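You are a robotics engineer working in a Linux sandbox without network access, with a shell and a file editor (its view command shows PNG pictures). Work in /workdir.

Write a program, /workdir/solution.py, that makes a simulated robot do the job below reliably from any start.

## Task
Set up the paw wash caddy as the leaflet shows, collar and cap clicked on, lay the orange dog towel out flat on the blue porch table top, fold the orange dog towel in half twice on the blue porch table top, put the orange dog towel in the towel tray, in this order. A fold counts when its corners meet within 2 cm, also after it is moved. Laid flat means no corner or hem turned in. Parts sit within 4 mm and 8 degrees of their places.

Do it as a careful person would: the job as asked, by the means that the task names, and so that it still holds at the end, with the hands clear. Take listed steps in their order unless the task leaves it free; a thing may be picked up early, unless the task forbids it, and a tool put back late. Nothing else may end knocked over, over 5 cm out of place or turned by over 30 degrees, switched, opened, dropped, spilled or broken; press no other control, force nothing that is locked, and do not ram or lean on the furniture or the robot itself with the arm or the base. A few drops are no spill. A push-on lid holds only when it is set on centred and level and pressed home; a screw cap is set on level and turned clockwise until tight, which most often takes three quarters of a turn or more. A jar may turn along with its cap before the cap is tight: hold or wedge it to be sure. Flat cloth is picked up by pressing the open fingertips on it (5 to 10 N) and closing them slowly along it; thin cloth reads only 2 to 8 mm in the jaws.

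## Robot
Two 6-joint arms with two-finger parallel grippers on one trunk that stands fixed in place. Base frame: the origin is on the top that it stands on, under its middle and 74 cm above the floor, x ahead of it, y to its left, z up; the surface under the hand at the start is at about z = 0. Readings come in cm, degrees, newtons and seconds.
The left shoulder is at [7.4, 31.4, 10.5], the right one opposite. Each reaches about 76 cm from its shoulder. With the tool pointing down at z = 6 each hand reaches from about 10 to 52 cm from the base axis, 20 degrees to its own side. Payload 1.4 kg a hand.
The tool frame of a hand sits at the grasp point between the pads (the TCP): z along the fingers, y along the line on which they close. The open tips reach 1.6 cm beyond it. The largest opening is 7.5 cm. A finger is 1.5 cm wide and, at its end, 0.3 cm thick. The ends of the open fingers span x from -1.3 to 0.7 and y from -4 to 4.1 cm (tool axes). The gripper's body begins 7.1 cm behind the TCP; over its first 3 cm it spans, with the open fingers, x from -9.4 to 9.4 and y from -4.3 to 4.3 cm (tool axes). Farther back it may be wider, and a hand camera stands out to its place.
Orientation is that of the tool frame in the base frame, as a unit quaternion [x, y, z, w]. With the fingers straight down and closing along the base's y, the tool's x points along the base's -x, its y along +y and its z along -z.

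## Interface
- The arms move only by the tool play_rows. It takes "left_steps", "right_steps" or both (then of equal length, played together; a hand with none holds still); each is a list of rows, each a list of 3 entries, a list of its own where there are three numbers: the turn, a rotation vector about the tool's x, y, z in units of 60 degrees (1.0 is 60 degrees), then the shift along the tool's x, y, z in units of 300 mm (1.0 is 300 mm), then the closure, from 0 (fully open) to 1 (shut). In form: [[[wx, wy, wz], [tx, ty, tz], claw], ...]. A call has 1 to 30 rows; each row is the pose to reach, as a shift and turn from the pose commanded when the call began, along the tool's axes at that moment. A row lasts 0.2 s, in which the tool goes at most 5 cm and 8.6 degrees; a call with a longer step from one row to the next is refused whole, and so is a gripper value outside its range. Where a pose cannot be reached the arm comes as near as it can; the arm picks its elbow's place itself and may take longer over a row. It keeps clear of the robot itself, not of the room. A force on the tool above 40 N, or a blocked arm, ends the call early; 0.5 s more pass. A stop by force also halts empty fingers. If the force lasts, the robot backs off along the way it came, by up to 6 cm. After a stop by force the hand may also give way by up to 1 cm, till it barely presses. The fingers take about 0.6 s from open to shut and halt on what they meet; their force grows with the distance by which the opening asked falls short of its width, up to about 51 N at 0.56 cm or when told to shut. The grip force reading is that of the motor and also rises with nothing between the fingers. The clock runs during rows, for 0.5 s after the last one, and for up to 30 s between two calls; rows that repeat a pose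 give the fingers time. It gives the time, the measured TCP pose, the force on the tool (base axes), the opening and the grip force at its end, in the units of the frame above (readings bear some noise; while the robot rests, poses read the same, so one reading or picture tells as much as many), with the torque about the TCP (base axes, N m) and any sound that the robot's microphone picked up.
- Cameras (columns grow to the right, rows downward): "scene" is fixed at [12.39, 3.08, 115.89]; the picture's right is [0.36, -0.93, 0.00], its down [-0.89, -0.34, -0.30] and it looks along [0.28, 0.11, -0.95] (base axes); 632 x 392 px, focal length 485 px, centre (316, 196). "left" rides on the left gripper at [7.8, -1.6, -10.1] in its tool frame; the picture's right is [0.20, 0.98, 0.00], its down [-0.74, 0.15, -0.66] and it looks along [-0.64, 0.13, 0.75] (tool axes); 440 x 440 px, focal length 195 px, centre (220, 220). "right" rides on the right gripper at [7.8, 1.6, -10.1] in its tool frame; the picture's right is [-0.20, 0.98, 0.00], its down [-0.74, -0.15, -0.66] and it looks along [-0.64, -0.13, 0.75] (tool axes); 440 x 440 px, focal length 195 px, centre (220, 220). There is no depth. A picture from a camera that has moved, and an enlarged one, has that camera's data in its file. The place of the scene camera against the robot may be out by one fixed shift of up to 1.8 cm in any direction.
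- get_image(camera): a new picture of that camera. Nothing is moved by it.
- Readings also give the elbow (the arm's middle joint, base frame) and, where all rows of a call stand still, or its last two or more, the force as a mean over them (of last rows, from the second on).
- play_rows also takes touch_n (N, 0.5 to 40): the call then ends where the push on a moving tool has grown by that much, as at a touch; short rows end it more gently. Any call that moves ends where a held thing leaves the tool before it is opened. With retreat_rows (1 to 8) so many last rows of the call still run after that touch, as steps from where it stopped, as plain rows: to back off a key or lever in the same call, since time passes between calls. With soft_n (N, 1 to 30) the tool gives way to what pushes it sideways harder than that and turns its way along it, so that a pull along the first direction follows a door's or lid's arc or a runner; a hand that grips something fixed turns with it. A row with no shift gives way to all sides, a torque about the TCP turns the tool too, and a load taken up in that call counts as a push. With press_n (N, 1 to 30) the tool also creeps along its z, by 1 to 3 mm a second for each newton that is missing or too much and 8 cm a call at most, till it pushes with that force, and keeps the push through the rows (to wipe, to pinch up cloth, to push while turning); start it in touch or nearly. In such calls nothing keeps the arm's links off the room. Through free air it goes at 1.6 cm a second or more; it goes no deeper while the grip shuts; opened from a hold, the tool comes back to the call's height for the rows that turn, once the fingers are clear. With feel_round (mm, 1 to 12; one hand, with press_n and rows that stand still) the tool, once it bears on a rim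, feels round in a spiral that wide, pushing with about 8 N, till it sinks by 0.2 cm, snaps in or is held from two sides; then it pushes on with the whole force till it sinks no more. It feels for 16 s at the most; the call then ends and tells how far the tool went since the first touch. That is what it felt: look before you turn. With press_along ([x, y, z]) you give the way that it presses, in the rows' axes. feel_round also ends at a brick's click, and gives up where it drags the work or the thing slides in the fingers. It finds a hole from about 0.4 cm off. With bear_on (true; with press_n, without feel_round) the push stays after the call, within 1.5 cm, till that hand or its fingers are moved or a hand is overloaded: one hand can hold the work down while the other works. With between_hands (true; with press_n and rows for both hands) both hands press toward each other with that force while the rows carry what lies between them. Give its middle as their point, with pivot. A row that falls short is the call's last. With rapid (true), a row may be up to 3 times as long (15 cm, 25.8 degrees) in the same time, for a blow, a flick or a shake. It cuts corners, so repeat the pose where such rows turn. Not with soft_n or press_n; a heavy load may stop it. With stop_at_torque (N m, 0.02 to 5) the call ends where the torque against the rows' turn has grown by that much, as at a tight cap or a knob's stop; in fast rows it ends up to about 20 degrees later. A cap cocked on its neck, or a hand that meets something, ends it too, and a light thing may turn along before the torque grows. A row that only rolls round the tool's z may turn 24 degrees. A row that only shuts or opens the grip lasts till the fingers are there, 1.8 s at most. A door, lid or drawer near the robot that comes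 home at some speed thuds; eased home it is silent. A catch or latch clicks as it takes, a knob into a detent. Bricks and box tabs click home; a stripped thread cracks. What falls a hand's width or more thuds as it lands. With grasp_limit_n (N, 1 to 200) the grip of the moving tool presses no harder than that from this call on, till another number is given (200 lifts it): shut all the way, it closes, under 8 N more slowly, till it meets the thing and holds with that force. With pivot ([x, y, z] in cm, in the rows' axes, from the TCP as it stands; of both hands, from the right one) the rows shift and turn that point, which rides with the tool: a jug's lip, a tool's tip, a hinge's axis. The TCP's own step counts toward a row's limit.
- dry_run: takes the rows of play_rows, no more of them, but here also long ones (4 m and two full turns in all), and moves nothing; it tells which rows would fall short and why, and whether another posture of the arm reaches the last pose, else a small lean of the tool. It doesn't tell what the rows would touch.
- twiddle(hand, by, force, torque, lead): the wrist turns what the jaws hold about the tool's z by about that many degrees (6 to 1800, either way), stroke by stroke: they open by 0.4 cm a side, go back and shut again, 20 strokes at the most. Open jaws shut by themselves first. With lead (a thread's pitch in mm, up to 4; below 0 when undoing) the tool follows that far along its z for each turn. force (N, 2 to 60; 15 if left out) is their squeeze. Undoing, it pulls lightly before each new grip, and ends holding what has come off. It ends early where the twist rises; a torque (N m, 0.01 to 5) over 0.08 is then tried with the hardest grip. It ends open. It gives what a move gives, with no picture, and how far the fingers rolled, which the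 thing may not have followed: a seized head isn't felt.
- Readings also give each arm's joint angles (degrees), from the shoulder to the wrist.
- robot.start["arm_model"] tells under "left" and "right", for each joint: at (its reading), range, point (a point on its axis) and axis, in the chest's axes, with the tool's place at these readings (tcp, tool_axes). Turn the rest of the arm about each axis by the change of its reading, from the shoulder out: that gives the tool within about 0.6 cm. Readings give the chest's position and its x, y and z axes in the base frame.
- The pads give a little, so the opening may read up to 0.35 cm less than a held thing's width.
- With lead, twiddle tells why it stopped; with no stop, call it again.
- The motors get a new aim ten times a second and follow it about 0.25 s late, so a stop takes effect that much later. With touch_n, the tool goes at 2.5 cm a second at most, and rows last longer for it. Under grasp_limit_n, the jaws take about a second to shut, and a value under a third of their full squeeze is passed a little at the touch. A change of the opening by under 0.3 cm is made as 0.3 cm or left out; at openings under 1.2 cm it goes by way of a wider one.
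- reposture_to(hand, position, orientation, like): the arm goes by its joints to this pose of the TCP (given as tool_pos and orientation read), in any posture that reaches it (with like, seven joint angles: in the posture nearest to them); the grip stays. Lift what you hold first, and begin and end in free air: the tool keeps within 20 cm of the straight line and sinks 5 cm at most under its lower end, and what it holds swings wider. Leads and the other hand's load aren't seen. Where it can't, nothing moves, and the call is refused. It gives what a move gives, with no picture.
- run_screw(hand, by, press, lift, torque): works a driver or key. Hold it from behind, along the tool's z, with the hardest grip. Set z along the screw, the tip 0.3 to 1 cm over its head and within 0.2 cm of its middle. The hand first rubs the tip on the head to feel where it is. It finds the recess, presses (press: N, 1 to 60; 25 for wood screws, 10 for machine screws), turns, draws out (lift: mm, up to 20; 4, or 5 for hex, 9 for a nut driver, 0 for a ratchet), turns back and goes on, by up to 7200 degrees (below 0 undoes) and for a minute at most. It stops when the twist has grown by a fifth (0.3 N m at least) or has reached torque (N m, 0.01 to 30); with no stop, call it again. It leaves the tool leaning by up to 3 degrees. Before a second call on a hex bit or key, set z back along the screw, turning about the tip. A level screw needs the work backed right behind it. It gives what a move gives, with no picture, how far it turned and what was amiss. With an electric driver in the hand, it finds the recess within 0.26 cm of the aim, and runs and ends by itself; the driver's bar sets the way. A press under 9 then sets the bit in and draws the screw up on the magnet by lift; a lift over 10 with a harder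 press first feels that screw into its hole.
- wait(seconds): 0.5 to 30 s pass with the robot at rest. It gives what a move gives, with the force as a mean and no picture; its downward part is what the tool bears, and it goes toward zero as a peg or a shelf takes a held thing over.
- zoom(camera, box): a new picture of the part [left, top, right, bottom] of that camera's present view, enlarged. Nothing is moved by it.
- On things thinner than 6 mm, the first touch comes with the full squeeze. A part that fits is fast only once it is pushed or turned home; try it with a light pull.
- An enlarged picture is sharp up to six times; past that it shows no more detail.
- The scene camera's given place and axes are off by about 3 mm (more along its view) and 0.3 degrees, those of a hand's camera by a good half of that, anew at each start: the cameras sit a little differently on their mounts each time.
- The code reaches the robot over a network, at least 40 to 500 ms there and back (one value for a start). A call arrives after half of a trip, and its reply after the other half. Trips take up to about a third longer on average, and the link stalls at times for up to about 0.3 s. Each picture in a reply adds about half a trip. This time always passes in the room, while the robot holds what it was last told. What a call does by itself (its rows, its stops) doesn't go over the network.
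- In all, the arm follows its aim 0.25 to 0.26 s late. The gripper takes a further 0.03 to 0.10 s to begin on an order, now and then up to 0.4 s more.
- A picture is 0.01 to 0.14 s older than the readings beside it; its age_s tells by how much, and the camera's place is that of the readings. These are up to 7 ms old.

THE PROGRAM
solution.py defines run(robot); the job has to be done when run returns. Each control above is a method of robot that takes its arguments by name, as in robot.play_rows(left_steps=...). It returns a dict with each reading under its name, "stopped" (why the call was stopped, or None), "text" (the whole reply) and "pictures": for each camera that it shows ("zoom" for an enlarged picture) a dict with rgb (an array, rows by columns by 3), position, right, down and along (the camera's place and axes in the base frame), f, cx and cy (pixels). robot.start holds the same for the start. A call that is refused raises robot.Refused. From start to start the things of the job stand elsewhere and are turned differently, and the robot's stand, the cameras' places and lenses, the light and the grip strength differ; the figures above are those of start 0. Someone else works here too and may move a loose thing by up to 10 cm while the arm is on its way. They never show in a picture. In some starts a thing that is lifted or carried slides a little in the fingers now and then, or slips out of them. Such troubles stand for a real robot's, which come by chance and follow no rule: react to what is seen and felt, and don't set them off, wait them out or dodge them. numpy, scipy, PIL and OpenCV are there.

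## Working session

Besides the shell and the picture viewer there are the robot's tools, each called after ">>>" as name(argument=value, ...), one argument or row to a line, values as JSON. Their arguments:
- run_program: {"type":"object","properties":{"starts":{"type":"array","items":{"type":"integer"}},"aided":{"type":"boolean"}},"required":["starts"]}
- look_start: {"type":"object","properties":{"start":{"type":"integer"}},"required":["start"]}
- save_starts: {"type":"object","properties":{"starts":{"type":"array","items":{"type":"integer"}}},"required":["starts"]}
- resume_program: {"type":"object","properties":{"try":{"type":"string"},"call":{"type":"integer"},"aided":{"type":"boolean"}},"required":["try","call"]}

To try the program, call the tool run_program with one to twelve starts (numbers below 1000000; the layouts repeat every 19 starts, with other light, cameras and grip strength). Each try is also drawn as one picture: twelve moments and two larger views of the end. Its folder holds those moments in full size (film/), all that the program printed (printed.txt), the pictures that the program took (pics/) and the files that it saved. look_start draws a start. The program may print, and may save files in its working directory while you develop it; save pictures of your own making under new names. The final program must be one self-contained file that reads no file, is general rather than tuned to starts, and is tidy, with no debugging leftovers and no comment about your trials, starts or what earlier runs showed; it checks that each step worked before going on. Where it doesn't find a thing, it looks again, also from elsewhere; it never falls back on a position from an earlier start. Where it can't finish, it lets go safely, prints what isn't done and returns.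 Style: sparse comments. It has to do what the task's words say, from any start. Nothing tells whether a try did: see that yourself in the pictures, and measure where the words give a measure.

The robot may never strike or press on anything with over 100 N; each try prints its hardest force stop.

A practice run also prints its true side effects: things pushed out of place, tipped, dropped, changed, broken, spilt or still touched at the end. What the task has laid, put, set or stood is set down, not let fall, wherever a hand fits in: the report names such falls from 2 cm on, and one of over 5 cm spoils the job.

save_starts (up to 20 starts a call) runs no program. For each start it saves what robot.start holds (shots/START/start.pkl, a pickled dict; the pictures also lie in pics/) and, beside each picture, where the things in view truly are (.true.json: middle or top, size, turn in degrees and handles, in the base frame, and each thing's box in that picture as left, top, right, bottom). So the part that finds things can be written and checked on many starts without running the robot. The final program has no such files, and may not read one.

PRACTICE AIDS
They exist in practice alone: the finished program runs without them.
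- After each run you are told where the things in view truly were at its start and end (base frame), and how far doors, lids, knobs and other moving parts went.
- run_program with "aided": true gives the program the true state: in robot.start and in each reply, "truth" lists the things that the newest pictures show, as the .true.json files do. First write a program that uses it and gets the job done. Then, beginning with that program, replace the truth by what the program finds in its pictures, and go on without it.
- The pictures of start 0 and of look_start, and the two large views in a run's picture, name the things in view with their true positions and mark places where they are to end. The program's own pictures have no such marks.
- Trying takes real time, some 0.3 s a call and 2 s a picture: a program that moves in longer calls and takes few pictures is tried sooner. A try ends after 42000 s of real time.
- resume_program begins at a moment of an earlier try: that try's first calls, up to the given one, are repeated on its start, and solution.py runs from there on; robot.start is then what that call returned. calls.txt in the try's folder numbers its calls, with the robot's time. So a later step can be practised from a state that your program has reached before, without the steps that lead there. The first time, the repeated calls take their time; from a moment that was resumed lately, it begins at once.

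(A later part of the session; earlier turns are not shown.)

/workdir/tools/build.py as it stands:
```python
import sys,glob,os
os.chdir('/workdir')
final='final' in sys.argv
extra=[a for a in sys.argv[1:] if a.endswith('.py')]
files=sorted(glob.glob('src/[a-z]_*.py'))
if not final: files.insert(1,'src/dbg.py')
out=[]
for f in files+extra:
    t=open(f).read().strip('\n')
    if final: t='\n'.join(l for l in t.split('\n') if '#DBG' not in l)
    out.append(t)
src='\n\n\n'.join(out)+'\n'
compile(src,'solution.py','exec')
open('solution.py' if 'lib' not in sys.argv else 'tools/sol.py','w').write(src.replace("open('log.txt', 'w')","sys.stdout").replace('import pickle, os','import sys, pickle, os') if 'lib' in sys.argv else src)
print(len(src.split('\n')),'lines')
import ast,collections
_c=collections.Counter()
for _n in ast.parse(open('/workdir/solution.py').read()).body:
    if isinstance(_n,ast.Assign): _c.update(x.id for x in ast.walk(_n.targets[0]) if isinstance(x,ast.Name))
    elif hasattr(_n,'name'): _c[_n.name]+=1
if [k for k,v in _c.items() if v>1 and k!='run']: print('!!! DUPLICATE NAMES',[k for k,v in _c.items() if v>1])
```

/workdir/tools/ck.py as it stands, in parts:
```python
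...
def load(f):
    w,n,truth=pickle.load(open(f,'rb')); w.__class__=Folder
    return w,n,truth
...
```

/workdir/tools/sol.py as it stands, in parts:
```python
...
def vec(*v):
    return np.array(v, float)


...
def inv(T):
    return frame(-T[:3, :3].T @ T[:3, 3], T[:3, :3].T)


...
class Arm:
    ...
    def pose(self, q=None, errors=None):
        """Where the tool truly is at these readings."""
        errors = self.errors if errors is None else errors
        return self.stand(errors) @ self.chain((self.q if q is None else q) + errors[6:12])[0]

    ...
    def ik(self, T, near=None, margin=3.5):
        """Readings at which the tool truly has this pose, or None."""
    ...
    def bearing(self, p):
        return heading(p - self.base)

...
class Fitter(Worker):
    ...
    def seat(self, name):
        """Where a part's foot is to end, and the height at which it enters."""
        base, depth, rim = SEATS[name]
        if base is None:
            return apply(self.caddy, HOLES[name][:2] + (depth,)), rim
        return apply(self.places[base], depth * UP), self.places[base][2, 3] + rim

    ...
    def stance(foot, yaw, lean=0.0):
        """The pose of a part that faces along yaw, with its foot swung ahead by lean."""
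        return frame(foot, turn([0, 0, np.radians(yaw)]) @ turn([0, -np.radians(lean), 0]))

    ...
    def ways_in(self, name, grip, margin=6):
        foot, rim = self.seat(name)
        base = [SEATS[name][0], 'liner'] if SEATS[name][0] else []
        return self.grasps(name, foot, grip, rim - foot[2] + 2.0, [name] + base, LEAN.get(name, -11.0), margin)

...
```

```bash
cd /workdir && cat src/b_arm.py && cat src/m_job.py
```

```text
JOINTS = [0, 1, 3, 4, 5, 6]
DRAG = vec(0.18, 1.0, 0.7, 0.7, 0.5, 0.45)
STIFFNESS = np.radians([80, 80, 80, 10, 10, 10])
RUN_UP = vec(0.5, 0.9, 0.9, 1.0, 0.9, 1.0)
OPEN = 7.5
DEG6 = vec(1, 1, 1, *np.radians([1, 1, 1]))


class Arm:
    """Kinematics and state of one arm. `errors` holds base shift, joint offsets and camera shift."""

    def __init__(self, side, start):
        self.side = side
        self.out = 1 if side == 'left' else -1
        m = start['arm_model'][side]
        chest = np.array(start['chest position'], float)
        self.zero = np.array(m['at'], float)[JOINTS]
        self.range = np.array(m['range'], float)[JOINTS]
        self.points = np.array(m['point'], float)[JOINTS] + chest
        self.axes = unit(np.array(m['axis'], float)[JOINTS])
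        self.tool = frame(m['tcp'] + chest, Rotation.from_matrix(np.array(m['tool_axes']).T).as_matrix())
        self.base = self.points[0] * [1, 1, 0]
        self.errors = np.zeros(18)
        self.claw = 0.0
        self.lag = np.array([-DRAG, DRAG])
        self.update(start)
        self.aim = self.q.copy()
        self.synced = False
        self.mount = inv(self.read) @ View.of(start['pictures'][side]).T

    def update(self, reply):
        s = self.side
        self.read = frame(reply[s + '_tool_pos'], Rotation.from_quat(reply[s + '_orientation']).as_matrix())
        rounded = np.array(reply[s + '_joint angles'], float)[JOINTS]
        exact = self.solve(self.read, rounded)
        self.q = rounded if exact is None else (rounded + exact) / 2
        self.force = np.array(reply[s + '_contact_force'], float)
        self.opening = reply[s + '_opening']

    def chain(self, q):
        R, t, points, axes = np.eye(3), np.zeros(3), [], []
        for point, axis, a in zip(self.points, self.axes, np.radians(q - self.zero)):
            points.append(R @ point + t)
            axes.append(R @ axis)
            Q = turn(axis * a)
            R, t = R @ Q, R @ (point - Q @ point) + t
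        return frame(t, R) @ self.tool, np.array(points), np.array(axes)

    def solve(self, T, q):
        q = np.array(q, float)
        for _ in range(20):
            now, points, axes = self.chain(q)
            e = np.r_[T[:3, 3] - now[:3, 3], 20 * turn_of(T[:3, :3] @ now[:3, :3].T)]
            if np.abs(e).max() < 2e-3:
                return q
            J = np.vstack([np.cross(axes, now[:3, 3] - points).T, 20 * axes.T])
            step = np.linalg.solve(J.T @ J + 0.05 * np.eye(6), J.T @ e)
            q += np.degrees(step * min(1, 0.5 / np.abs(step).max()))
        return None

    def stand(self, errors):
        return frame(self.base, np.eye(3)) @ twist(errors[:6] * DEG6) @ frame(-self.base, np.eye(3))

    def pose(self, q=None, errors=None):
        """Where the tool truly is at these readings."""
        errors = self.errors if errors is None else errors
        return self.stand(errors) @ self.chain((self.q if q is None else q) + errors[6:12])[0]

    def lens(self, errors=None):
        return self.mount @ twist((self.errors if errors is None else errors)[12:] * DEG6)

    def camera(self, q=None, errors=None):
        return self.pose(q, errors) @ self.lens(errors)

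    def ik(self, T, near=None, margin=3.5):
        """Readings at which the tool truly has this pose, or None."""
        if near is None:
            bearing = heading(T[:3, 3] - self.base)
            near = vec(self.axes[0, 2] * bearing, 30, 85, 45, 90, 0)
            for roll in (0, 70, -70):
                q = self.ik(T, near + [0, 0, 0, 0, 0, roll], margin)
                if q is not None:
                    return q
            return None
        q = self.solve(inv(self.stand(self.errors)) @ T, near + self.errors[6:12])
        if q is None:
            return None
        q -= self.errors[6:12]
        return q if (q > self.range[:, 0] + margin).all() and (q < self.range[:, 1] - margin).all() else None

    def trail(self, way):
        """How far each joint stays behind its aim when it moves this way (1 or -1)."""
        return np.where(way > 0, self.lag[1], self.lag[0])

    def learn(self, way):
        """Takes the present lag as that of the joints that have just come this way (0: unknown)."""
        lag = np.clip(self.aim - self.q, -2.5 * DRAG - 0.3, 2.5 * DRAG + 0.3)
        change = np.where(way == 0, 0, lag - self.trail(way))
        self.lag = self.lag + change * np.where([way < 0, way > 0], 1.0, 0.5)
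        middle = self.lag.mean(0)
        half = np.clip((self.lag[1] - self.lag[0]) / 2, 0.6 * DRAG, 1.6 * DRAG)
        middle = np.where(way == 0, middle, lag - way * half)
        self.lag = np.array([middle - half, middle + half])

    def jacobian(self, q, point):
        """Shift (cm) and turn (degrees) of a point of the room that rides with the tool, per degree."""
        _, points, axes = self.chain(q + self.errors[6:12])
        stand = self.stand(self.errors)
        axes = axes @ stand[:3, :3].T
        return np.vstack([np.radians(1) * np.cross(axes, point - apply(stand, points)).T, axes.T])

    def strain(self, q, point, force):
        """How far the aim has to lie beyond q for the tool to exert this force at that point."""
        return self.jacobian(q, point)[:3].T @ force / np.radians(100) / STIFFNESS

    def bearing(self, p):
        return heading(p - self.base)

    def links(self, q=None):
        """Balls (centres, radii) that wrap the arm up to the wrist."""
        P = apply(self.stand(self.errors), self.chain((self.q if q is None else q) + self.errors[6:12])[1])
        P[0, 2] = 0
        balls = [(a + t * (b - a), r) for a, b, r in zip(P[:-1], P[1:], (5, 5, 6, 4.5, 4.5))
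                 for t in np.linspace(0, 1, int(np.linalg.norm(b - a) / 3) + 2)]
        return np.array([c for c, _ in balls]), np.array([r for _, r in balls], float)


def hand_shape(opening):
    """Balls (centres in tool axes, radii) that wrap the fingers and the gripper's body."""
    balls = []
    for z in np.arange(1.2, -6.1, -0.8):
        thick = np.interp(-z, [-1.6, 5.5], [0.2, 1.15])
        heel = np.interp(-z, [-1.6, 2.5, 4, 5.2], [-1.1, -5, -6.5, -9.4])
        for x in np.linspace(0.5 - thick, heel + thick, int((0.5 - heel) / 1.2) + 2):
            balls += [(x, s * (opening / 2 + thick), z, thick + 0.15) for s in (1, -1)]
    balls += [(x, y, -7.4, 1.4) for x in np.linspace(-8.2, -0.6, 5) for y in np.linspace(-4, 4, 5)]
    balls += [(-4.4, 0, z, 3.3) for z in (-10, -13, -16)]
    balls = np.array(balls)
    return balls[:, :3], balls[:, 3]


def hand_balls(arm, opening):
    centres, radii = hand_shape(opening)
    eye = arm.mount[:3, 3] - 1.1 * arm.mount[:3, 2]
    rod = [eye + t * (vec(-2, 0, -12) - eye) for t in (0, 0.25, 0.45, 0.65, 0.85)]
    return np.vstack([centres, rod]), np.r_[radii, 1.9, 1, 1, 1, 1]


class Body:
    """Both arms, moved through rows that are worked out in joint angles."""

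    def __init__(self, robot):
        self.robot = robot
        self.left, self.right = Arm('left', robot.start), Arm('right', robot.start)
        self.arms = (self.left, self.right)
        self.heard = ''

    def call(self, name, **args):
        try:
            reply = getattr(self.robot, name)(**args)
        except self.robot.Refused as why:
            raise Failed(f'{name} was refused: {why}')
        for arm in self.arms:
            if arm.side + '_tool_pos' in reply:
                arm.update(reply)
        self.heard += str(reply.get('heard', ''))
        dbg_call(self, name, args, reply)  #DBG
        return reply

    def sync(self, arm):
        """After a stop the commanded pose is unknown: command one outright."""
        aim = np.clip(arm.aim, arm.range[:, 0] + 2, arm.range[:, 1] - 2)
        T = arm.chain(aim)[0]
        try:
            self.call('reposture_to', hand=arm.side, position=T[:3, 3].tolist(),
                      orientation=Rotation.from_matrix(T[:3, :3]).as_quat().tolist(),
                      like=np.insert(arm.q, 2, 0).tolist())
        except Failed as why:
            dbg('no sync', why)  #DBG
            return
        arm.aim, arm.synced = aim, True

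    def play(self, paths, claws=None, **options):
        """paths: {arm: joint angles, one set a row}. Returns the last reply; ends at a stop."""
        n = max(len(p) for p in paths.values())
        claws = {arm: np.atleast_1d((claws or {}).get(arm, arm.claw)) for arm in paths}
        for first in range(0, n, 30):
            args = dict(options)
            for arm, path in paths.items():
                part, shut = ([rows[min(k, len(rows) - 1)] for k in range(first, min(n, first + 30))]
                              for rows in (path, claws[arm]))
                back = inv(arm.chain(arm.aim)[0])
                steps = [back @ arm.chain(q)[0] for q in part]
                args[arm.side + '_steps'] = [[(np.degrees(turn_of(D[:3, :3])) / 60).tolist(),
                                              (D[:3, 3] / 30).tolist(), float(c)] for D, c in zip(steps, shut)]
                arm.aim, arm.claw = np.array(part[-1]), shut[-1]
            reply = self.call('play_rows', **args)
            short = any('out of reach' in key for key in reply)
            if reply['stopped'] or short or 'press_n' in options:
                for arm in paths:
                    arm.aim, arm.synced = arm.q.copy(), False
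                reply['stopped'] = reply['stopped'] or (short and 'out of reach') or None
                break
        return reply

    @staticmethod
    def split(arm, stops, speed):
        """Rows through these joint angles, at most `speed` cm each."""
        rows, last = [], arm.aim
        for q in stops:
            far, angle = gap(arm.chain(last)[0], arm.chain(q)[0])
            swing = np.abs(q - last).max()
            n = int(max(far / speed, angle / min(6.0, 3 * speed), swing / min(5.0, 3 * speed))) + 1
            rows += [last + (q - last) * k / n for k in range(1, n + 1)]
            last = q
        return rows

    @staticmethod
    def line(arm, poses, step=2.0, begin=None):
        """Joint angles along straight lines through true poses."""
        q = arm.q if begin is None else begin
        last, out = arm.pose(q), []
        for T in poses:
            far, angle = gap(last, T)
            n = int(max(far / step, angle / 6)) + 1
            for k in range(1, n + 1):
                q = arm.ik(blend(last, T, k / n), q, margin=2.5 if k == n else 0.5)
                if q is None:
                    raise Failed(f'the {arm.side} hand cannot reach {np.round(T[:3, 3])}')
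                out.append(q)
            last = T
        return out

    @staticmethod
    def lead(arm, path):
        """Adds to a path what each joint needs to overcome its friction."""
        out, last, ahead = [], arm.q, np.clip(arm.aim - arm.q, *arm.lag)
        for q in path:
            ahead = np.clip(ahead + 12 * DRAG * (q - last), *arm.lag)
            out.append(np.clip(q + ahead, arm.range[:, 0] + 1.2, arm.range[:, 1] - 1.2))
            last = q
        return out

    def follow(self, arm, path, speed=3.0, claw=None, **options):
        rows = self.split(arm, self.lead(arm, path), speed)
        return self.play({arm: rows}, None if claw is None else {arm: claw}, **options)

    def move(self, arm, *poses, speed=3.0, claw=None, **options):
        return self.follow(arm, self.line(arm, poses, 0.8 * speed), speed, claw, **options)

    def arrive(self, arm, T, away):
        """Backs off toward `away` and comes to T in one run of every joint, so that their lag repeats."""
        back, goal = self.line(arm, [shifted(T, away), T], 99)[-2:]
        way = np.where(goal >= back, 1, -1)
        back = goal - way * np.maximum(np.abs(goal - back), RUN_UP)
        aims = [back + arm.trail(np.where(way * (back - arm.q) < 0, -way, way)), back + arm.trail(way), goal + arm.trail(way)]
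        rows = self.split(arm, aims[:1], 1.5) + aims[:1] + [aims[1] + t * (aims[2] - aims[1]) for t in (0.25, 0.5, 0.75, 1, 1, 1)]
        reply = self.play({arm: rows})
        if not reply['stopped']:
            arm.learn(way)
        return reply

    def grip(self, arm, width, rows=3, **options):
        return self.play({arm: [arm.aim] * rows}, {arm: float(np.clip(1 - width / OPEN, 0, 1))}, **options)
# The sine of the least angle from which a camera has the table in plain view.
STEEP = 0.6


class Worker(Body):
    """Looking and getting about among the things on the table."""

    def __init__(self, robot):
        super().__init__(robot)
        self.cameras = {name: View.of(pic) for name, pic in robot.start['pictures'].items()}
        self.survey = Survey(self, self.cameras['scene'].T)
        self.posts = {'unknown': PARTS_BLANKET, 'towel': (42, -10, 24, 7.5), 'mast': (0, 0, 6, 150)}
        self.tables = {}
        self.load = {arm: NOTHING for arm in self.arms}
        self.filled = []
        self.marks = {'caddy': Caddy(self.filled), 'tray': Tray()}
        self.index = {}

    def place(self, name):
        return flat_pose(self.survey.places[self.index[name]])

    @property
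    def caddy(self):
        return self.place('caddy')

    def look(self, arm=None, at=None, pad=0.0):
        """A picture of a hand's camera or the scene camera, enlarged on the points `at` if given."""
        name = 'scene' if arm is None else arm.side
        T = self.survey.scene() if arm is None else arm.camera()
        whole = self.cameras[name].at(T)
        if at is not None:
            at = np.atleast_2d(at)
            uv = whole.project(at)
            size = np.array(whole.rgb.shape[1::-1])
            rim = 3 + pad * whole.f / np.linalg.norm(at - whole.eye, axis=1).min()
            lo, hi = np.clip(uv.min(0) - rim, 0, size), np.clip(uv.max(0) + rim, 0, size)
            half = size * np.clip(((hi - lo) / size).max(), 1 / 6, 1) / 2
            if half[0] < 0.45 * size[0]:
                mid = np.clip((lo + hi) / 2, half, size - half)
                box = np.rint(np.r_[mid - half, mid + half]).astype(int).tolist()
                return View.of(self.call('zoom', camera=name, box=box)['pictures']['zoom']).at(T)
        return View.of(self.call('get_image', camera=name)['pictures'][name]).at(T)

    def hand(self, arm, q=None, opening=None, loaded=True):
        centres, radii = hand_balls(arm, arm.opening if opening is None else opening)
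        if loaded:
            centres, radii = join((centres, radii), self.load[arm])
        return apply(arm.pose(q), centres), radii

    def robot_balls(self):
        return join(*[part for arm in self.arms for part in (self.hand(arm), arm.links())])

    def blockers(self):
        return self.robot_balls()

    def evidence(self, arm=None, at=None, pad=0.0):
        name = 'scene' if arm is None else arm.side
        balls = join(*[b for a in self.arms for b in (self.hand(a, loaded=a is not arm), a.links())])
        if name not in self.tables:
            self.tables[name] = table_tone(self.look(arm), balls)
        return Evidence(self.look(arm, at, pad), self.tables[name], balls)

    def clear(self, arm, path, opening=None, ignore=()):
        """The least distance of the hand and its load from the things about and from its own shoulder."""
        centres, radii = join(hand_balls(arm, arm.opening if opening is None else opening), self.load[arm])
        posts = np.vstack([post for name, post in self.posts.items() if name not in ignore]
                          + [(*arm.base[:2], 0, 15)])
        least = 20.0
        for q in path:
            posts[-1, 2] = np.interp(q[2], [124, 131], [6.5, 9])
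            c = apply(arm.pose(q), centres)
            near = posts[np.hypot(*(posts[:, :2] - c[:, :2].mean(0)).T) < posts[:, 2] + 22]
            if len(near):
                out = np.hypot(c[:, None, 0] - near[:, 0], c[:, None, 1] - near[:, 1]) - near[:, 2]
                up = c[:, None, 2] - near[:, 3]
                d = np.hypot(np.maximum(out, 0), np.maximum(up, 0)) + np.minimum(np.maximum(out, up), 0)
                least = min(least, (d.min(1) - radii).min())
        return least

    def ground_room(self, arm, q):
        centres, radii = self.hand(arm, q, loaded=False)
        return (centres[:, 2] - radii).min()

    def upward(self, arm, q, height):
        """Joint angles over the same spot at this height, leaning out as far as that needs."""
        T = arm.pose(q)
        axis = np.cross(toward(arm.bearing(T[:3, 3])), UP)
        for lean in range(0, 70, 4):
            high = arm.ik(frame([T[0, 3], T[1, 3], max(height, T[2, 3])], turn(axis * np.radians(lean)) @ T[:3, :3]), q)
            if high is not None:
                return high
        return q

    def leaning(self, arm, p, R):
        """The pose with the tips at p that leans out from the turn R no more than its reach needs."""
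        axis = np.cross(toward(arm.bearing(p)), UP)
        for lean in range(0, 100, 2):
            T = tip_pose(p, about(axis, lean) @ R)
            if arm.ik(T, margin=6) is not None:
                return T
        raise Failed(f'the {arm.side} hand cannot reach {np.round(p)}')

    def travel(self, arm, goal, claw=None, speed=4.0, ignore=()):
        """Goes to these joint angles, over the things on the table."""
        if goal is None:
            raise Failed(f'a place is out of reach of the {arm.side} hand')
        if not arm.synced:
            self.sync(arm)
        need = min(2.0, self.clear(arm, [arm.q], None, ignore) - 0.2, self.clear(arm, [goal], None, ignore) - 0.2)
        floor = min(3.0, *[self.hand(arm, q)[0][:, 2].min() - 0.3 for q in (arm.q, goal)])
        best = (-99, None)
        for height in (None, 12, 15, 18, 21, 24, 28):
            stops = [goal] if height is None else [self.upward(arm, arm.q, height), self.upward(arm, goal, height), goal]
            path = self.split(arm, stops, 2.5)
            low = min(self.hand(arm, q)[0][:, 2].min() for q in path)
            room = min(self.clear(arm, path, None, ignore), need + low - floor)
            best = max(best, (room, stops), key=lambda b: b[0])
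            if room >= need:
                break
        dbg('travel', arm.side, arm.pose(goal)[:3, 3], 'height', height, 'room', round(best[0], 1), round(need, 1))  #DBG
        stops = best[1]
        stops[-1] = self.lead(arm, stops)[-1]
        rows = self.split(arm, stops, speed)
        reply = self.play({arm: rows}, None if claw is None else {arm: claw})
        if reply['stopped']:
            if 'left the tool' not in reply['stopped']:
                reached = np.argmin(np.abs(rows - arm.q).max(1))
                self.play({arm: self.split(arm, rows[:max(1, reached - 1)][::-1][:8], speed)})
            raise Failed(f"the {arm.side} hand was stopped on its way: {reply['stopped']}")

    def park(self, arms, region):
        """Folds the arms back to where they hide the least of these points from the scene camera."""
        view = self.cameras['scene'].at(self.survey.scene())
        for arm in arms:
            options = []
            for swing in (0, 25, 50, 75, 100):
                for radius in (17, 24):
                    q = arm.ik(hand_pose(arm.base + radius * toward(arm.out * swing) + 22 * UP, arm.out * swing, 32))
                    if q is not None:
                        hides = hidden(view, region, join(self.hand(arm, q), arm.links(q))).mean()
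                        options.append((hides + 1e-4 * np.abs(q - arm.q).max(), q))
            self.travel(arm, min(options, key=lambda o: o[0])[1])

    def look_down_on(self, arm, p):
        way = toward(arm.bearing(p))
        over = arm.base + np.clip((p - arm.base) @ way - 3, 20, 46) * way + (21 if len(self.load[arm][1]) else 15) * UP
        self.travel(arm, arm.ik(self.leaning(arm, over, hand_pose(p, heading(way), 0)[:3, :3])))

    def in_plain_view(self, points):
        """Tells if the scene camera sees most of these points, and well from above."""
        view = self.cameras['scene'].at(self.survey.scene())
        return np.mean(view.inside(view.project(points)) & ~hidden(view, points, self.robot_balls())
                       & (unit(view.eye - points)[:, 2] > STEEP)) > 0.6

    def overlook(self, arm, points):
        """The camera for these points: None for the scene camera, or else this arm, moved over them."""
        if self.in_plain_view(points):
            return None
        self.look_down_on(arm, points.mean(0))
        return arm

    def viewpoint(self, arm, spot, targets, yaw, pitch, roll=0, share=0.9):
        """Joint angles near the given hand pose from which the camera sees the targets past the fingers."""
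        whole = self.cameras[arm.side]
        tries = sorted((abs(a) + 1.5 * abs(b), a, b) for a in range(-60, 61, 10) for b in range(-24, 41, 8))
        for _, a, b in tries:
            T = hand_pose(spot, yaw + a, pitch + b, roll)
            view = whole.at(T @ arm.lens())
            seen = view.inside(view.project(targets), 25) & ((targets - view.eye) @ view.T[:3, 2] > 3)
            if seen.mean() < share:
                continue
            q = arm.ik(T, margin=5)
            if q is not None and self.clear(arm, [q]) > 2.5 and (seen & ~hidden(view, targets, self.hand(arm, q))).mean() >= share:
                return q
        return None

    def outline(self, name):
        half = self.marks[name].half
        return apply(self.place(name), sides(half, 0.5, CADDY_TOP)[0][::3])

    def sight_mark(self, name, arm, reach=0.0, turns=(0,)):
        """Fits a landmark in a new picture and adds it to the survey. Tells if it showed."""
        mark, C, here = self.marks[name], self.place(name), self.survey.places[self.index[name]]
        view = self.look(arm, self.outline(name), reach + 1)
        if reach:
            C = flat_pose(search_mark(view, mark, here, reach, here[2] + np.array(turns), mark.half[0] / 30)[0])
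        C, H, matched = fit_mark(view, mark, C, self.blockers())
        D = inv(self.place(name)) @ C  #DBG
        dbg('sight', name, arm and arm.side, D[:3, 3], np.degrees(turn_of(D[:3, :3])), round(matched, 2))  #DBG
        dbg_part('mark', view, [(mark, C)])  #DBG
        if matched < 0.6:
            return False
        self.survey.add(self.index[name], arm, None if arm is None else arm.q, view, C, H)
        self.survey.solve()
        return True

    def find_mark(self, name, arm, around):
        """Finds a landmark with the scene camera, moving this arm aside if need be, or else with the arm's own."""
        for eye, swing in ((None, None), (None, 100), (arm, 0), (arm, -25), (arm, 25)):
            if swing is not None:
                self.travel(arm, arm.ik(hand_pose(arm.base + 24 * toward(arm.out * swing) + 22 * UP, arm.out * swing, 28)), 0)
            place, score = search_mark(self.look(eye), self.marks[name], around, 22 if eye else 30, np.arange(-180, 180, 5), 0.5)
            dbg('find', name, place, round(score, 2))  #DBG
            self.index[name] = len(self.survey.places)
            self.survey.places.append(place)
            if score > 0.35 and self.sight_mark(name, eye, 1.5, (-3, 0, 3)):
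                return
            self.survey.places.pop()
        raise Failed(f'the {name} was not found')

    def moved(self, name):
        """Tells if a landmark shows in a new place, and notes that place."""
        old, mark = self.index[name], self.marks[name]
        eye = self.overlook(self.left if name == 'caddy' else self.right, self.outline(name))
        here, view = self.survey.places[old], self.look(eye, self.outline(name), 12)
        matched = fit_mark(view, mark, self.place(name), self.blockers())[2]
        dbg('moved?', name, eye and eye.side, round(matched, 2))  #DBG
        if matched > 0.55:
            return False
        if name == 'caddy' and len(self.filled) > 3:
            mark = Caddy(HOLES)
        place, score = search_mark(view, mark, here, 12, here[2] + np.arange(-36, 37, 4), mark.half[0] / 20)
        dbg('moved?', name, place - here, round(score, 2))  #DBG
        if score < 0.4 or np.abs((place - here) / [1.0, 1.0, 5]).max() < 1:
            return False
        self.index[name] = len(self.survey.places)
        self.survey.places.append(place)
        if self.sight_mark(name, eye, 0.5):
            return True
        self.index[name] = old
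        self.survey.places.pop()
        return False

    def calibrate(self, arm, name, spots, share=0.9, least=4):
        """Looks at a landmark from many postures. spots: bearing, radius, height, pitch and roll of the hand."""
        sightings = self.survey.sightings
        for attempt in range(3):
            first = len(sightings)
            for bearing, radius, height, pitch, roll in spots:
                bearing += (0, 5, -5)[attempt]
                spot = arm.base + radius * toward(bearing) + height * UP
                targets = self.outline(name)
                yaw = bearing + 0.5 * wrap(heading(targets.mean(0) - spot + 12 * toward(bearing)) - bearing)
                q = self.viewpoint(arm, spot, targets, yaw, pitch, roll, share)
                if q is not None:
                    self.travel(arm, q)
                    known = sum(s[0] is arm for s in sightings)
                    self.sight_mark(name, arm, 7 if known < 2 else 3, np.arange(-8, 9, 2) if known < 3 else (0,))
            self.park([arm], self.outline(name))
            last = len(sightings)
            if self.moved(name):
                del sightings[first:last]
                self.survey.solve(3)
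            elif sum(s[0] is arm for s in sightings) >= least:
                self.survey.solve(3)
                return
        raise Failed(f'the {arm.side} hand camera did not see the {name} often enough')

    def ready_left(self):
        for arm in self.arms:
            arm.aim = self.upward(arm, arm.q, arm.read[2, 3] + 1.5)
            self.sync(arm)
        self.park(self.arms, PARTS_AREA)
        self.find_mark('caddy', self.left, (45, 28))
        self.calibrate(self.left, 'caddy', LEFT_SPOTS, least=6)

    def ready_right(self):
        self.park(self.arms, grid((22, 58), (-48, 20), 6, 2.0))
        self.find_mark('tray', self.right, (42, -30))
        self.fence_tray()
        self.calibrate(self.right, 'tray', RIGHT_SPOTS, 0.65)
        self.calibrate(self.right, 'caddy', FAR_SPOTS, 0.7)

    def fence_tray(self):
        rim = apply(self.place('tray'), sides(np.subtract(Tray.half, 0.6), 0.3, 0)[0])
        self.posts['tray'] = np.c_[rim[:, :2], [(0.9, CADDY_TOP)] * len(rim)]


PARTS_BLANKET = [(45, 15, 26, 10.5), (45, 50, 26, 10.5)]
PARTS_AREA = grid((22, 58), (0, 62), 6, 2.0)
LEFT_SPOTS = [(0, 36, 18, 22, 0), (8, 40, 20, 28, 25), (-10, 43, 16, 22, -30), (-35, 36, 16, 12, 0),
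              (-45, 25, 16, 8, -35), (0, 21, 17, 10, 30), (5, 28, 24, 35, -20), (45, 24, 16, 8, 0),
              (35, 34, 17, 15, 35), (20, 42, 17, 22, -15), (-20, 42, 20, 30, 10)]
RIGHT_SPOTS = [(0, 22, 19, 12, -20), (0, 32, 22, 22, 15), (5, 42, 22, 30, -10), (-20, 42, 18, 25, 30),
               (-35, 27, 17, 8, 0), (22, 46, 17, 28, -25), (35, 36, 16, 12, 0), (45, 25, 16, 8, 30),
               (20, 30, 27, 35, -30), (25, 38, 12, 10, 20)]
FAR_SPOTS = [(55, 48, 18, 30, 0), (45, 53, 16, 35, -25), (60, 38, 17, 15, 25)]
```

```bash
cd /workdir && cat tools/ck.py; cat > /tmp/t1.py <<'E'
import sys; sys.path.insert(0,'tools')
from ck import *
import glob
for f in ['runs/136_start124/ck_failed_91.pkl','runs/136_start129/ck_failed_94.pkl']:
    w=load(f); arm=w.left
    print(arm.q.round(1), arm.range.round(0).tolist())
    name,grip=w.held
    print('pose',arm.pose().round(2), 'grip', inv(grip).round(2))
    foot,rim=w.seat(name); print(foot,rim)
    for m in (5,3):
        print(m,w.ways_in(name,inv(grip),m))
    for sw in range(-60,61,10):
        yaw=arm.bearing(foot)+sw
        row=[]
        for h,lean in ((-7.9,0),(0,0),(0,-11),(1.1,-11),(2.1,-11),(2.3,-11),(2.1,-6),(2.1,0)):
            q=arm.ik(w.stance(vec(foot[0],foot[1],rim+h),yaw,lean)@inv(grip),margin=-20)
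            row.append(None if q is None else (round(float(np.minimum(q-arm.range[:,0],arm.range[:,1]-q).min()),1),int(np.minimum(q-arm.range[:,0],arm.range[:,1]-q).argmin())))
        print(sw,row)
E
python3 tools/build.py lib >/dev/null; python3 /tmp/t1.py
```

```text
import sys, types, pickle, json, glob, os
sys.path.insert(0,'/workdir/tools')
import sol
from sol import *
from PIL import Image
m=types.ModuleType('<run_path>'); m.__dict__.update(vars(sol)); sys.modules['<run_path>']=m
def load(f):
    w,n,truth=pickle.load(open(f,'rb')); w.__class__=Folder
    return w,n,truth
def pic(f):
    d=json.load(open(f[:-4]+'.json'))
    return d,np.array(Image.open(f).convert('RGB'))
def pics(run):
    calls=[int(l.split()[0]) for l in open(run+'/calls.txt') if l[0].isdigit() and l.split()[3] in('zoom','get_image')]
    files=sorted(glob.glob(run+'/pics/*.png'),key=lambda f:int(os.path.basename(f).split('_')[0]))
    files=[f for f in files if int(os.path.basename(f).split('_')[0])>0]
    return calls,files
def view_of(f,T):
    d,rgb=pic(f); d['rgb']=rgb
    return View.of(d).at(T)Traceback (most recent call last):
  File "/tmp/t1.py", line 5, in <module>
    w=load(f); arm=w.left
  File "/workdir/tools/ck.py", line 8, in load
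    w,n,truth=pickle.load(open(f,'rb')); w.__class__=Folder
              ~~~~~~~~~~~^^^^^^^^^^^^^^
AttributeError: Can't get attribute 'Lab' on <module 'sol' from '/workdir/tools/sol.py'>
```

```bash
cd /workdir && sed -i "s/^def load(f):/m.Lab=Folder\ndef load(f):/" tools/ck.py && sed -i 's/w=load(f);/w=load(f)[0];/' /tmp/t1.py && python3 /tmp/t1.py
```

```text
[-3.7 39.2 37.6 76.3 89.1 -2.4] [[-148.0, 173.0], [-88.0, 118.0], [2.0, 175.0], [-88.0, 88.0], [2.0, 178.0], [-118.0, 118.0]]
pose [[-0.88 -0.07  0.47 55.05]
 [-0.07  1.    0.03 33.82]
 [-0.47 -0.   -0.88 19.22]
 [ 0.    0.    0.    1.  ]] grip [[-0.8   0.    0.6  -0.13]
 [ 0.    1.   -0.    0.06]
 [-0.6  -0.   -0.8   8.26]
 [ 0.    0.    0.    1.  ]]
[54.12 33.67  0.8 ] 8.7
5 []
3 [(np.float64(-13.917768063690833), np.float64(4.340582447568063))]
-60 [(27.4, 3), (5.9, 3), None, None, None, None, None, (-4.2, 3)]
-50 [(36.9, 3), (17.4, 3), None, None, None, None, None, (10.6, 3)]
-40 [(44.5, 3), (25.9, 3), (0.6, 3), None, None, None, (6.6, 3), (19.9, 3)]
-30 [(50.3, 3), (32.1, 3), (7.2, 3), (-0.8, 3), None, None, (13.3, 3), (26.5, 3)]
-20 [(54.4, 3), (36.3, 3), (11.0, 3), (5.5, 3), None, None, (17.5, 3), (31.0, 3)]
-10 [(56.7, 3), (38.7, 3), (13.1, 3), (8.2, 3), (-0.6, 3), None, (19.9, 3), (33.5, 3)]
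0 [(57.4, 3), (39.4, 3), (13.8, 3), (9.0, 3), (1.8, 3), None, (20.6, 3), (34.2, 3)]
10 [(56.4, 3), (38.4, 3), (13.0, 3), (8.0, 3), (-0.7, 3), None, (19.7, 3), (33.1, 3)]
20 [(53.8, 3), (35.7, 3), (10.7, 3), (5.2, 3), None, None, (17.0, 3), (30.3, 3)]
30 [(49.4, 3), (31.1, 3), (6.7, 3), (-1.4, 3), None, None, (12.5, 3), (25.5, 3)]
40 [(43.3, 3), (24.5, 3), (-0.1, 3), None, None, None, (5.4, 3), (18.5, 3)]
50 [(35.3, 3), (15.6, 3), None, None, None, None, None, (8.6, 3)]
60 [(25.5, 3), (3.4, 3), None, None, None, None, None, (-9.1, 3)]
[-3.4 41.6 34.7 79.7 89.1 -1.8] [[-148.0, 173.0], [-88.0, 118.0], [2.0, 175.0], [-88.0, 88.0], [2.0, 178.0], [-118.0, 118.0]]
pose [[-0.9  -0.06  0.44 53.79]
 [-0.05  1.    0.02 33.18]
 [-0.44 -0.   -0.9  18.7 ]
 [ 0.    0.    0.    1.  ]] grip [[-0.8   0.01  0.6  -0.95]
 [ 0.01  1.   -0.   -0.03]
 [-0.6   0.   -0.8   8.64]
 [ 0.    0.    0.    1.  ]]
[53.13 33.33  0.8 ] 8.7
5 []
3 [(np.float64(-14.078153481386538), np.float64(4.028843796079429))]
-60 [(24.9, 3), (3.2, 3), None, None, None, None, None, (-7.3, 3)]
-50 [(34.5, 3), (15.0, 3), None, None, None, None, None, (8.2, 3)]
-40 [(42.4, 3), (23.7, 3), (-0.5, 3), None, None, None, (4.9, 3), (17.8, 3)]
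-30 [(48.4, 3), (30.2, 3), (5.9, 3), (-0.7, 3), None, None, (11.7, 3), (24.6, 3)]
-20 [(52.6, 3), (34.6, 3), (9.8, 3), (4.7, 3), None, None, (16.1, 3), (29.2, 3)]
-10 [(55.1, 3), (37.2, 3), (12.0, 3), (7.3, 3), (1.0, 3), (-1.4, 3), (18.5, 3), (31.9, 3)]
0 [(55.9, 3), (38.0, 3), (12.7, 3), (8.1, 3), (2.3, 3), (0.4, 3), (19.3, 3), (32.8, 3)]
10 [(55.1, 3), (37.1, 3), (11.9, 3), (7.3, 3), (0.9, 3), (-1.5, 3), (18.5, 3), (31.8, 3)]
20 [(52.5, 3), (34.4, 3), (9.7, 3), (4.5, 3), None, None, (15.9, 3), (29.1, 3)]
30 [(48.2, 3), (29.9, 3), (5.8, 3), (-1.0, 3), None, None, (11.4, 3), (24.3, 3)]
40 [(42.1, 3), (23.3, 3), (-0.9, 3), None, None, None, (4.4, 3), (17.4, 3)]
50 [(34.1, 3), (14.4, 3), None, None, None, None, None, (7.5, 3)]
60 [(24.3, 3), (2.3, 3), None, None, None, None, None, (-9.6, 3)]
```

```bash
cd /workdir && cat tools/modes.py; for r in runs/136_start*; do echo == $r; grep -E "PARAMS|verdict|FAILED|STATE|state" $r/log.txt | cut -c1-230 | grep -v "missed the towel" | head -60 | wc -l; done; grep -E "PARAMS|verdict|FAILED|flat|half|quarter|tray |holds|opening" runs/136_start115/log.txt | cut -c1-250
```

```text
"""modes.py RUNGLOB [half|quarter|tray]: corner offsets with labels set by the flat state"""
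import sys,re,glob,ast,numpy as np
def f(v): return '('+','.join(f'{x:+.1f}' for x in v)+')'
def states(run):
    seq=[];perm=np.arange(4)
    for l in open(run+'/log.txt'):
        m=re.match(r'\[(\d+) .*?\] TOWEL (\w+) (\[\[.*\]\]) top (\S+)',l)
        if m:
            c=np.array(ast.literal_eval(m[3]))
            if m[2]=='flat':
                d=c-c.mean(0); perm=np.array([np.argmax(d[:,0]*a+d[:,1]*b) for a,b in((-1,1),(1,1),(1,-1),(-1,-1))])
            seq.append((m[2],int(m[1]),c[perm],float(m[4])))
    return seq
def mx(c): return np.linalg.norm(c[:,None,:2]-c[:,:2],axis=2).max()
if __name__=='__main__':
  what=sys.argv[2] if len(sys.argv)>2 else 'all'
  for run in sorted(glob.glob('/workdir/runs/'+sys.argv[1]+'*')):
    seq=states(run); line=''
    for k,(n,call,c,top) in enumerate(seq):
        if what=='all':
            if n=='half': print(line) if line else 0; line=f'{run[-12:-9]}_{run[-3:]} {call:4d} H AB{f(c[0]-c[1])} DC{f(c[3]-c[2])}'
            if n=='quarter': line+=f' | Q AB{f((c[0]-c[1])[:2])} DC{f((c[3]-c[2])[:2])} BC{f((c[1]-c[2])[:2])} {mx(c):.2f}'
            if n=='tray':
                t=np.c_[-c[:,1],c[:,0]]; line+=f' | T AB{f(t[0]-t[1])} DC{f(t[3]-t[2])} BC{f(t[1]-t[2])} {mx(c):.2f}'
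        elif what=='half' and n=='half':
            j=max(i for i in range(k) if seq[i][0]=='flat')
            print(run[-3:],call,' | '.join(f'{n[:4]} A{f(c[0])} D{f(c[3])}' if n=='shut' else f'{n[:4]} {f(c[0]-c[1])} {f(c[3]-c[2])}' for n,_,c,t in seq[j+2:k+1]))
    if line: print(line)
== runs/136_start115
5
== runs/136_start124
7
== runs/136_start125
7
== runs/136_start126
6
== runs/136_start127
0
== runs/136_start128
3
== runs/136_start129
7
== runs/136_start130
4
== runs/136_start131
3
== runs/136_start200
7
== runs/136_start211
0
== runs/136_start213
0
[295 t=474 r=673] find tray [  40.   -34.5 -180. ] 0.97
[296 t=474 r=674] sight tray None [0.53 0.08 0.52] [0.15 0.22 0.18] 0.98
[298 t=477 r=678] sight tray right [-0.82  0.66  0.1 ] [ 1.5  -0.39  1.06] 0.99
[300 t=481 r=682] sight tray right [ 0.25  0.16 -0.06] [-0.17 -0.06  0.29] 1.0
[302 t=485 r=686] sight tray right [-0.14  0.35 -0.11] [ 0.17 -0.45 -0.82] 0.95
[304 t=490 r=693] sight tray right [ 0.07 -0.08 -0.02] [-0.37  0.07  0.3 ] 0.99
[306 t=493 r=696] sight tray right [-0.26  0.04 -0.03] [0.06 0.31 0.19] 0.98
[308 t=496 r=700] sight tray right [ 0.03 -0.04  0.05] [-0.13  0.03  0.04] 0.98
[311 t=503 r=708] moved? tray right 1.0
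[549 t=1122 r=3102] FAILED the towel slipped out of the fingers
[648 t=1365 r=3872] flat? [[26.9, 17.4], [54.3, 17.2], [53.7, -23.5], [26.6, -24.5]] [-0.22  0.09 -0.66  0.55] 0.3 1.02 1.014
[648 t=1365 r=3873] PARAMS {'shl': 1.82, 'shr': 0.58, 'skl': 0.59, 'skr': 0.68, 'f1': 12.66, 'd1': 2.67, 'd2': 3.13, 'in2': 4.47, 'back': 20.68, 'd4': 6.06, 'tt': 15.85, 'stow': True}
[649 t=1365 r=3873] TOWEL flat [[54.2, 16.9, 0.4], [27.0, 17.2, 0.3], [27.5, -24.5, 0.7], [54.4, -23.8, 0.3]] top 1.0
[657 t=1383 r=3898] holds [2.35 3.29] [2.33 3.3 ]
[696 t=1446 r=4139] TOWEL half [[36.3, 17.8, 0.4], [36.7, 15.6, 2.0], [36.6, -23.5, 1.0], [36.9, -23.0, 0.3]] top 2.1
[696 t=1446 r=4139] verdict False
[708 t=1469 r=4170] holds [3.02 4.66]
[735 t=1525 r=4408] TOWEL quarter [[37.0, 1.7, 2.2], [36.9, 1.3, 1.4], [37.1, 0.7, 0.7], [37.4, 1.2, 0.3]] top 4.0
[735 t=1525 r=4408] verdict True
[741 t=1539 r=4421] moved? tray right 1.0
[747 t=1548 r=4438] holds [4.88 3.6 ]
[751 t=1559 r=4497] opening 0.83
[753 t=1571 r=4557] opening 0.82
[766 t=1596 r=4625] verdict True
[767 t=1596 r=4625] TOWEL tray [[33.5, -41.5, 2.5], [32.9, -40.3, 1.8], [32.6, -40.3, 1.1], [33.3, -40.1, 0.7]] top 4.7
```

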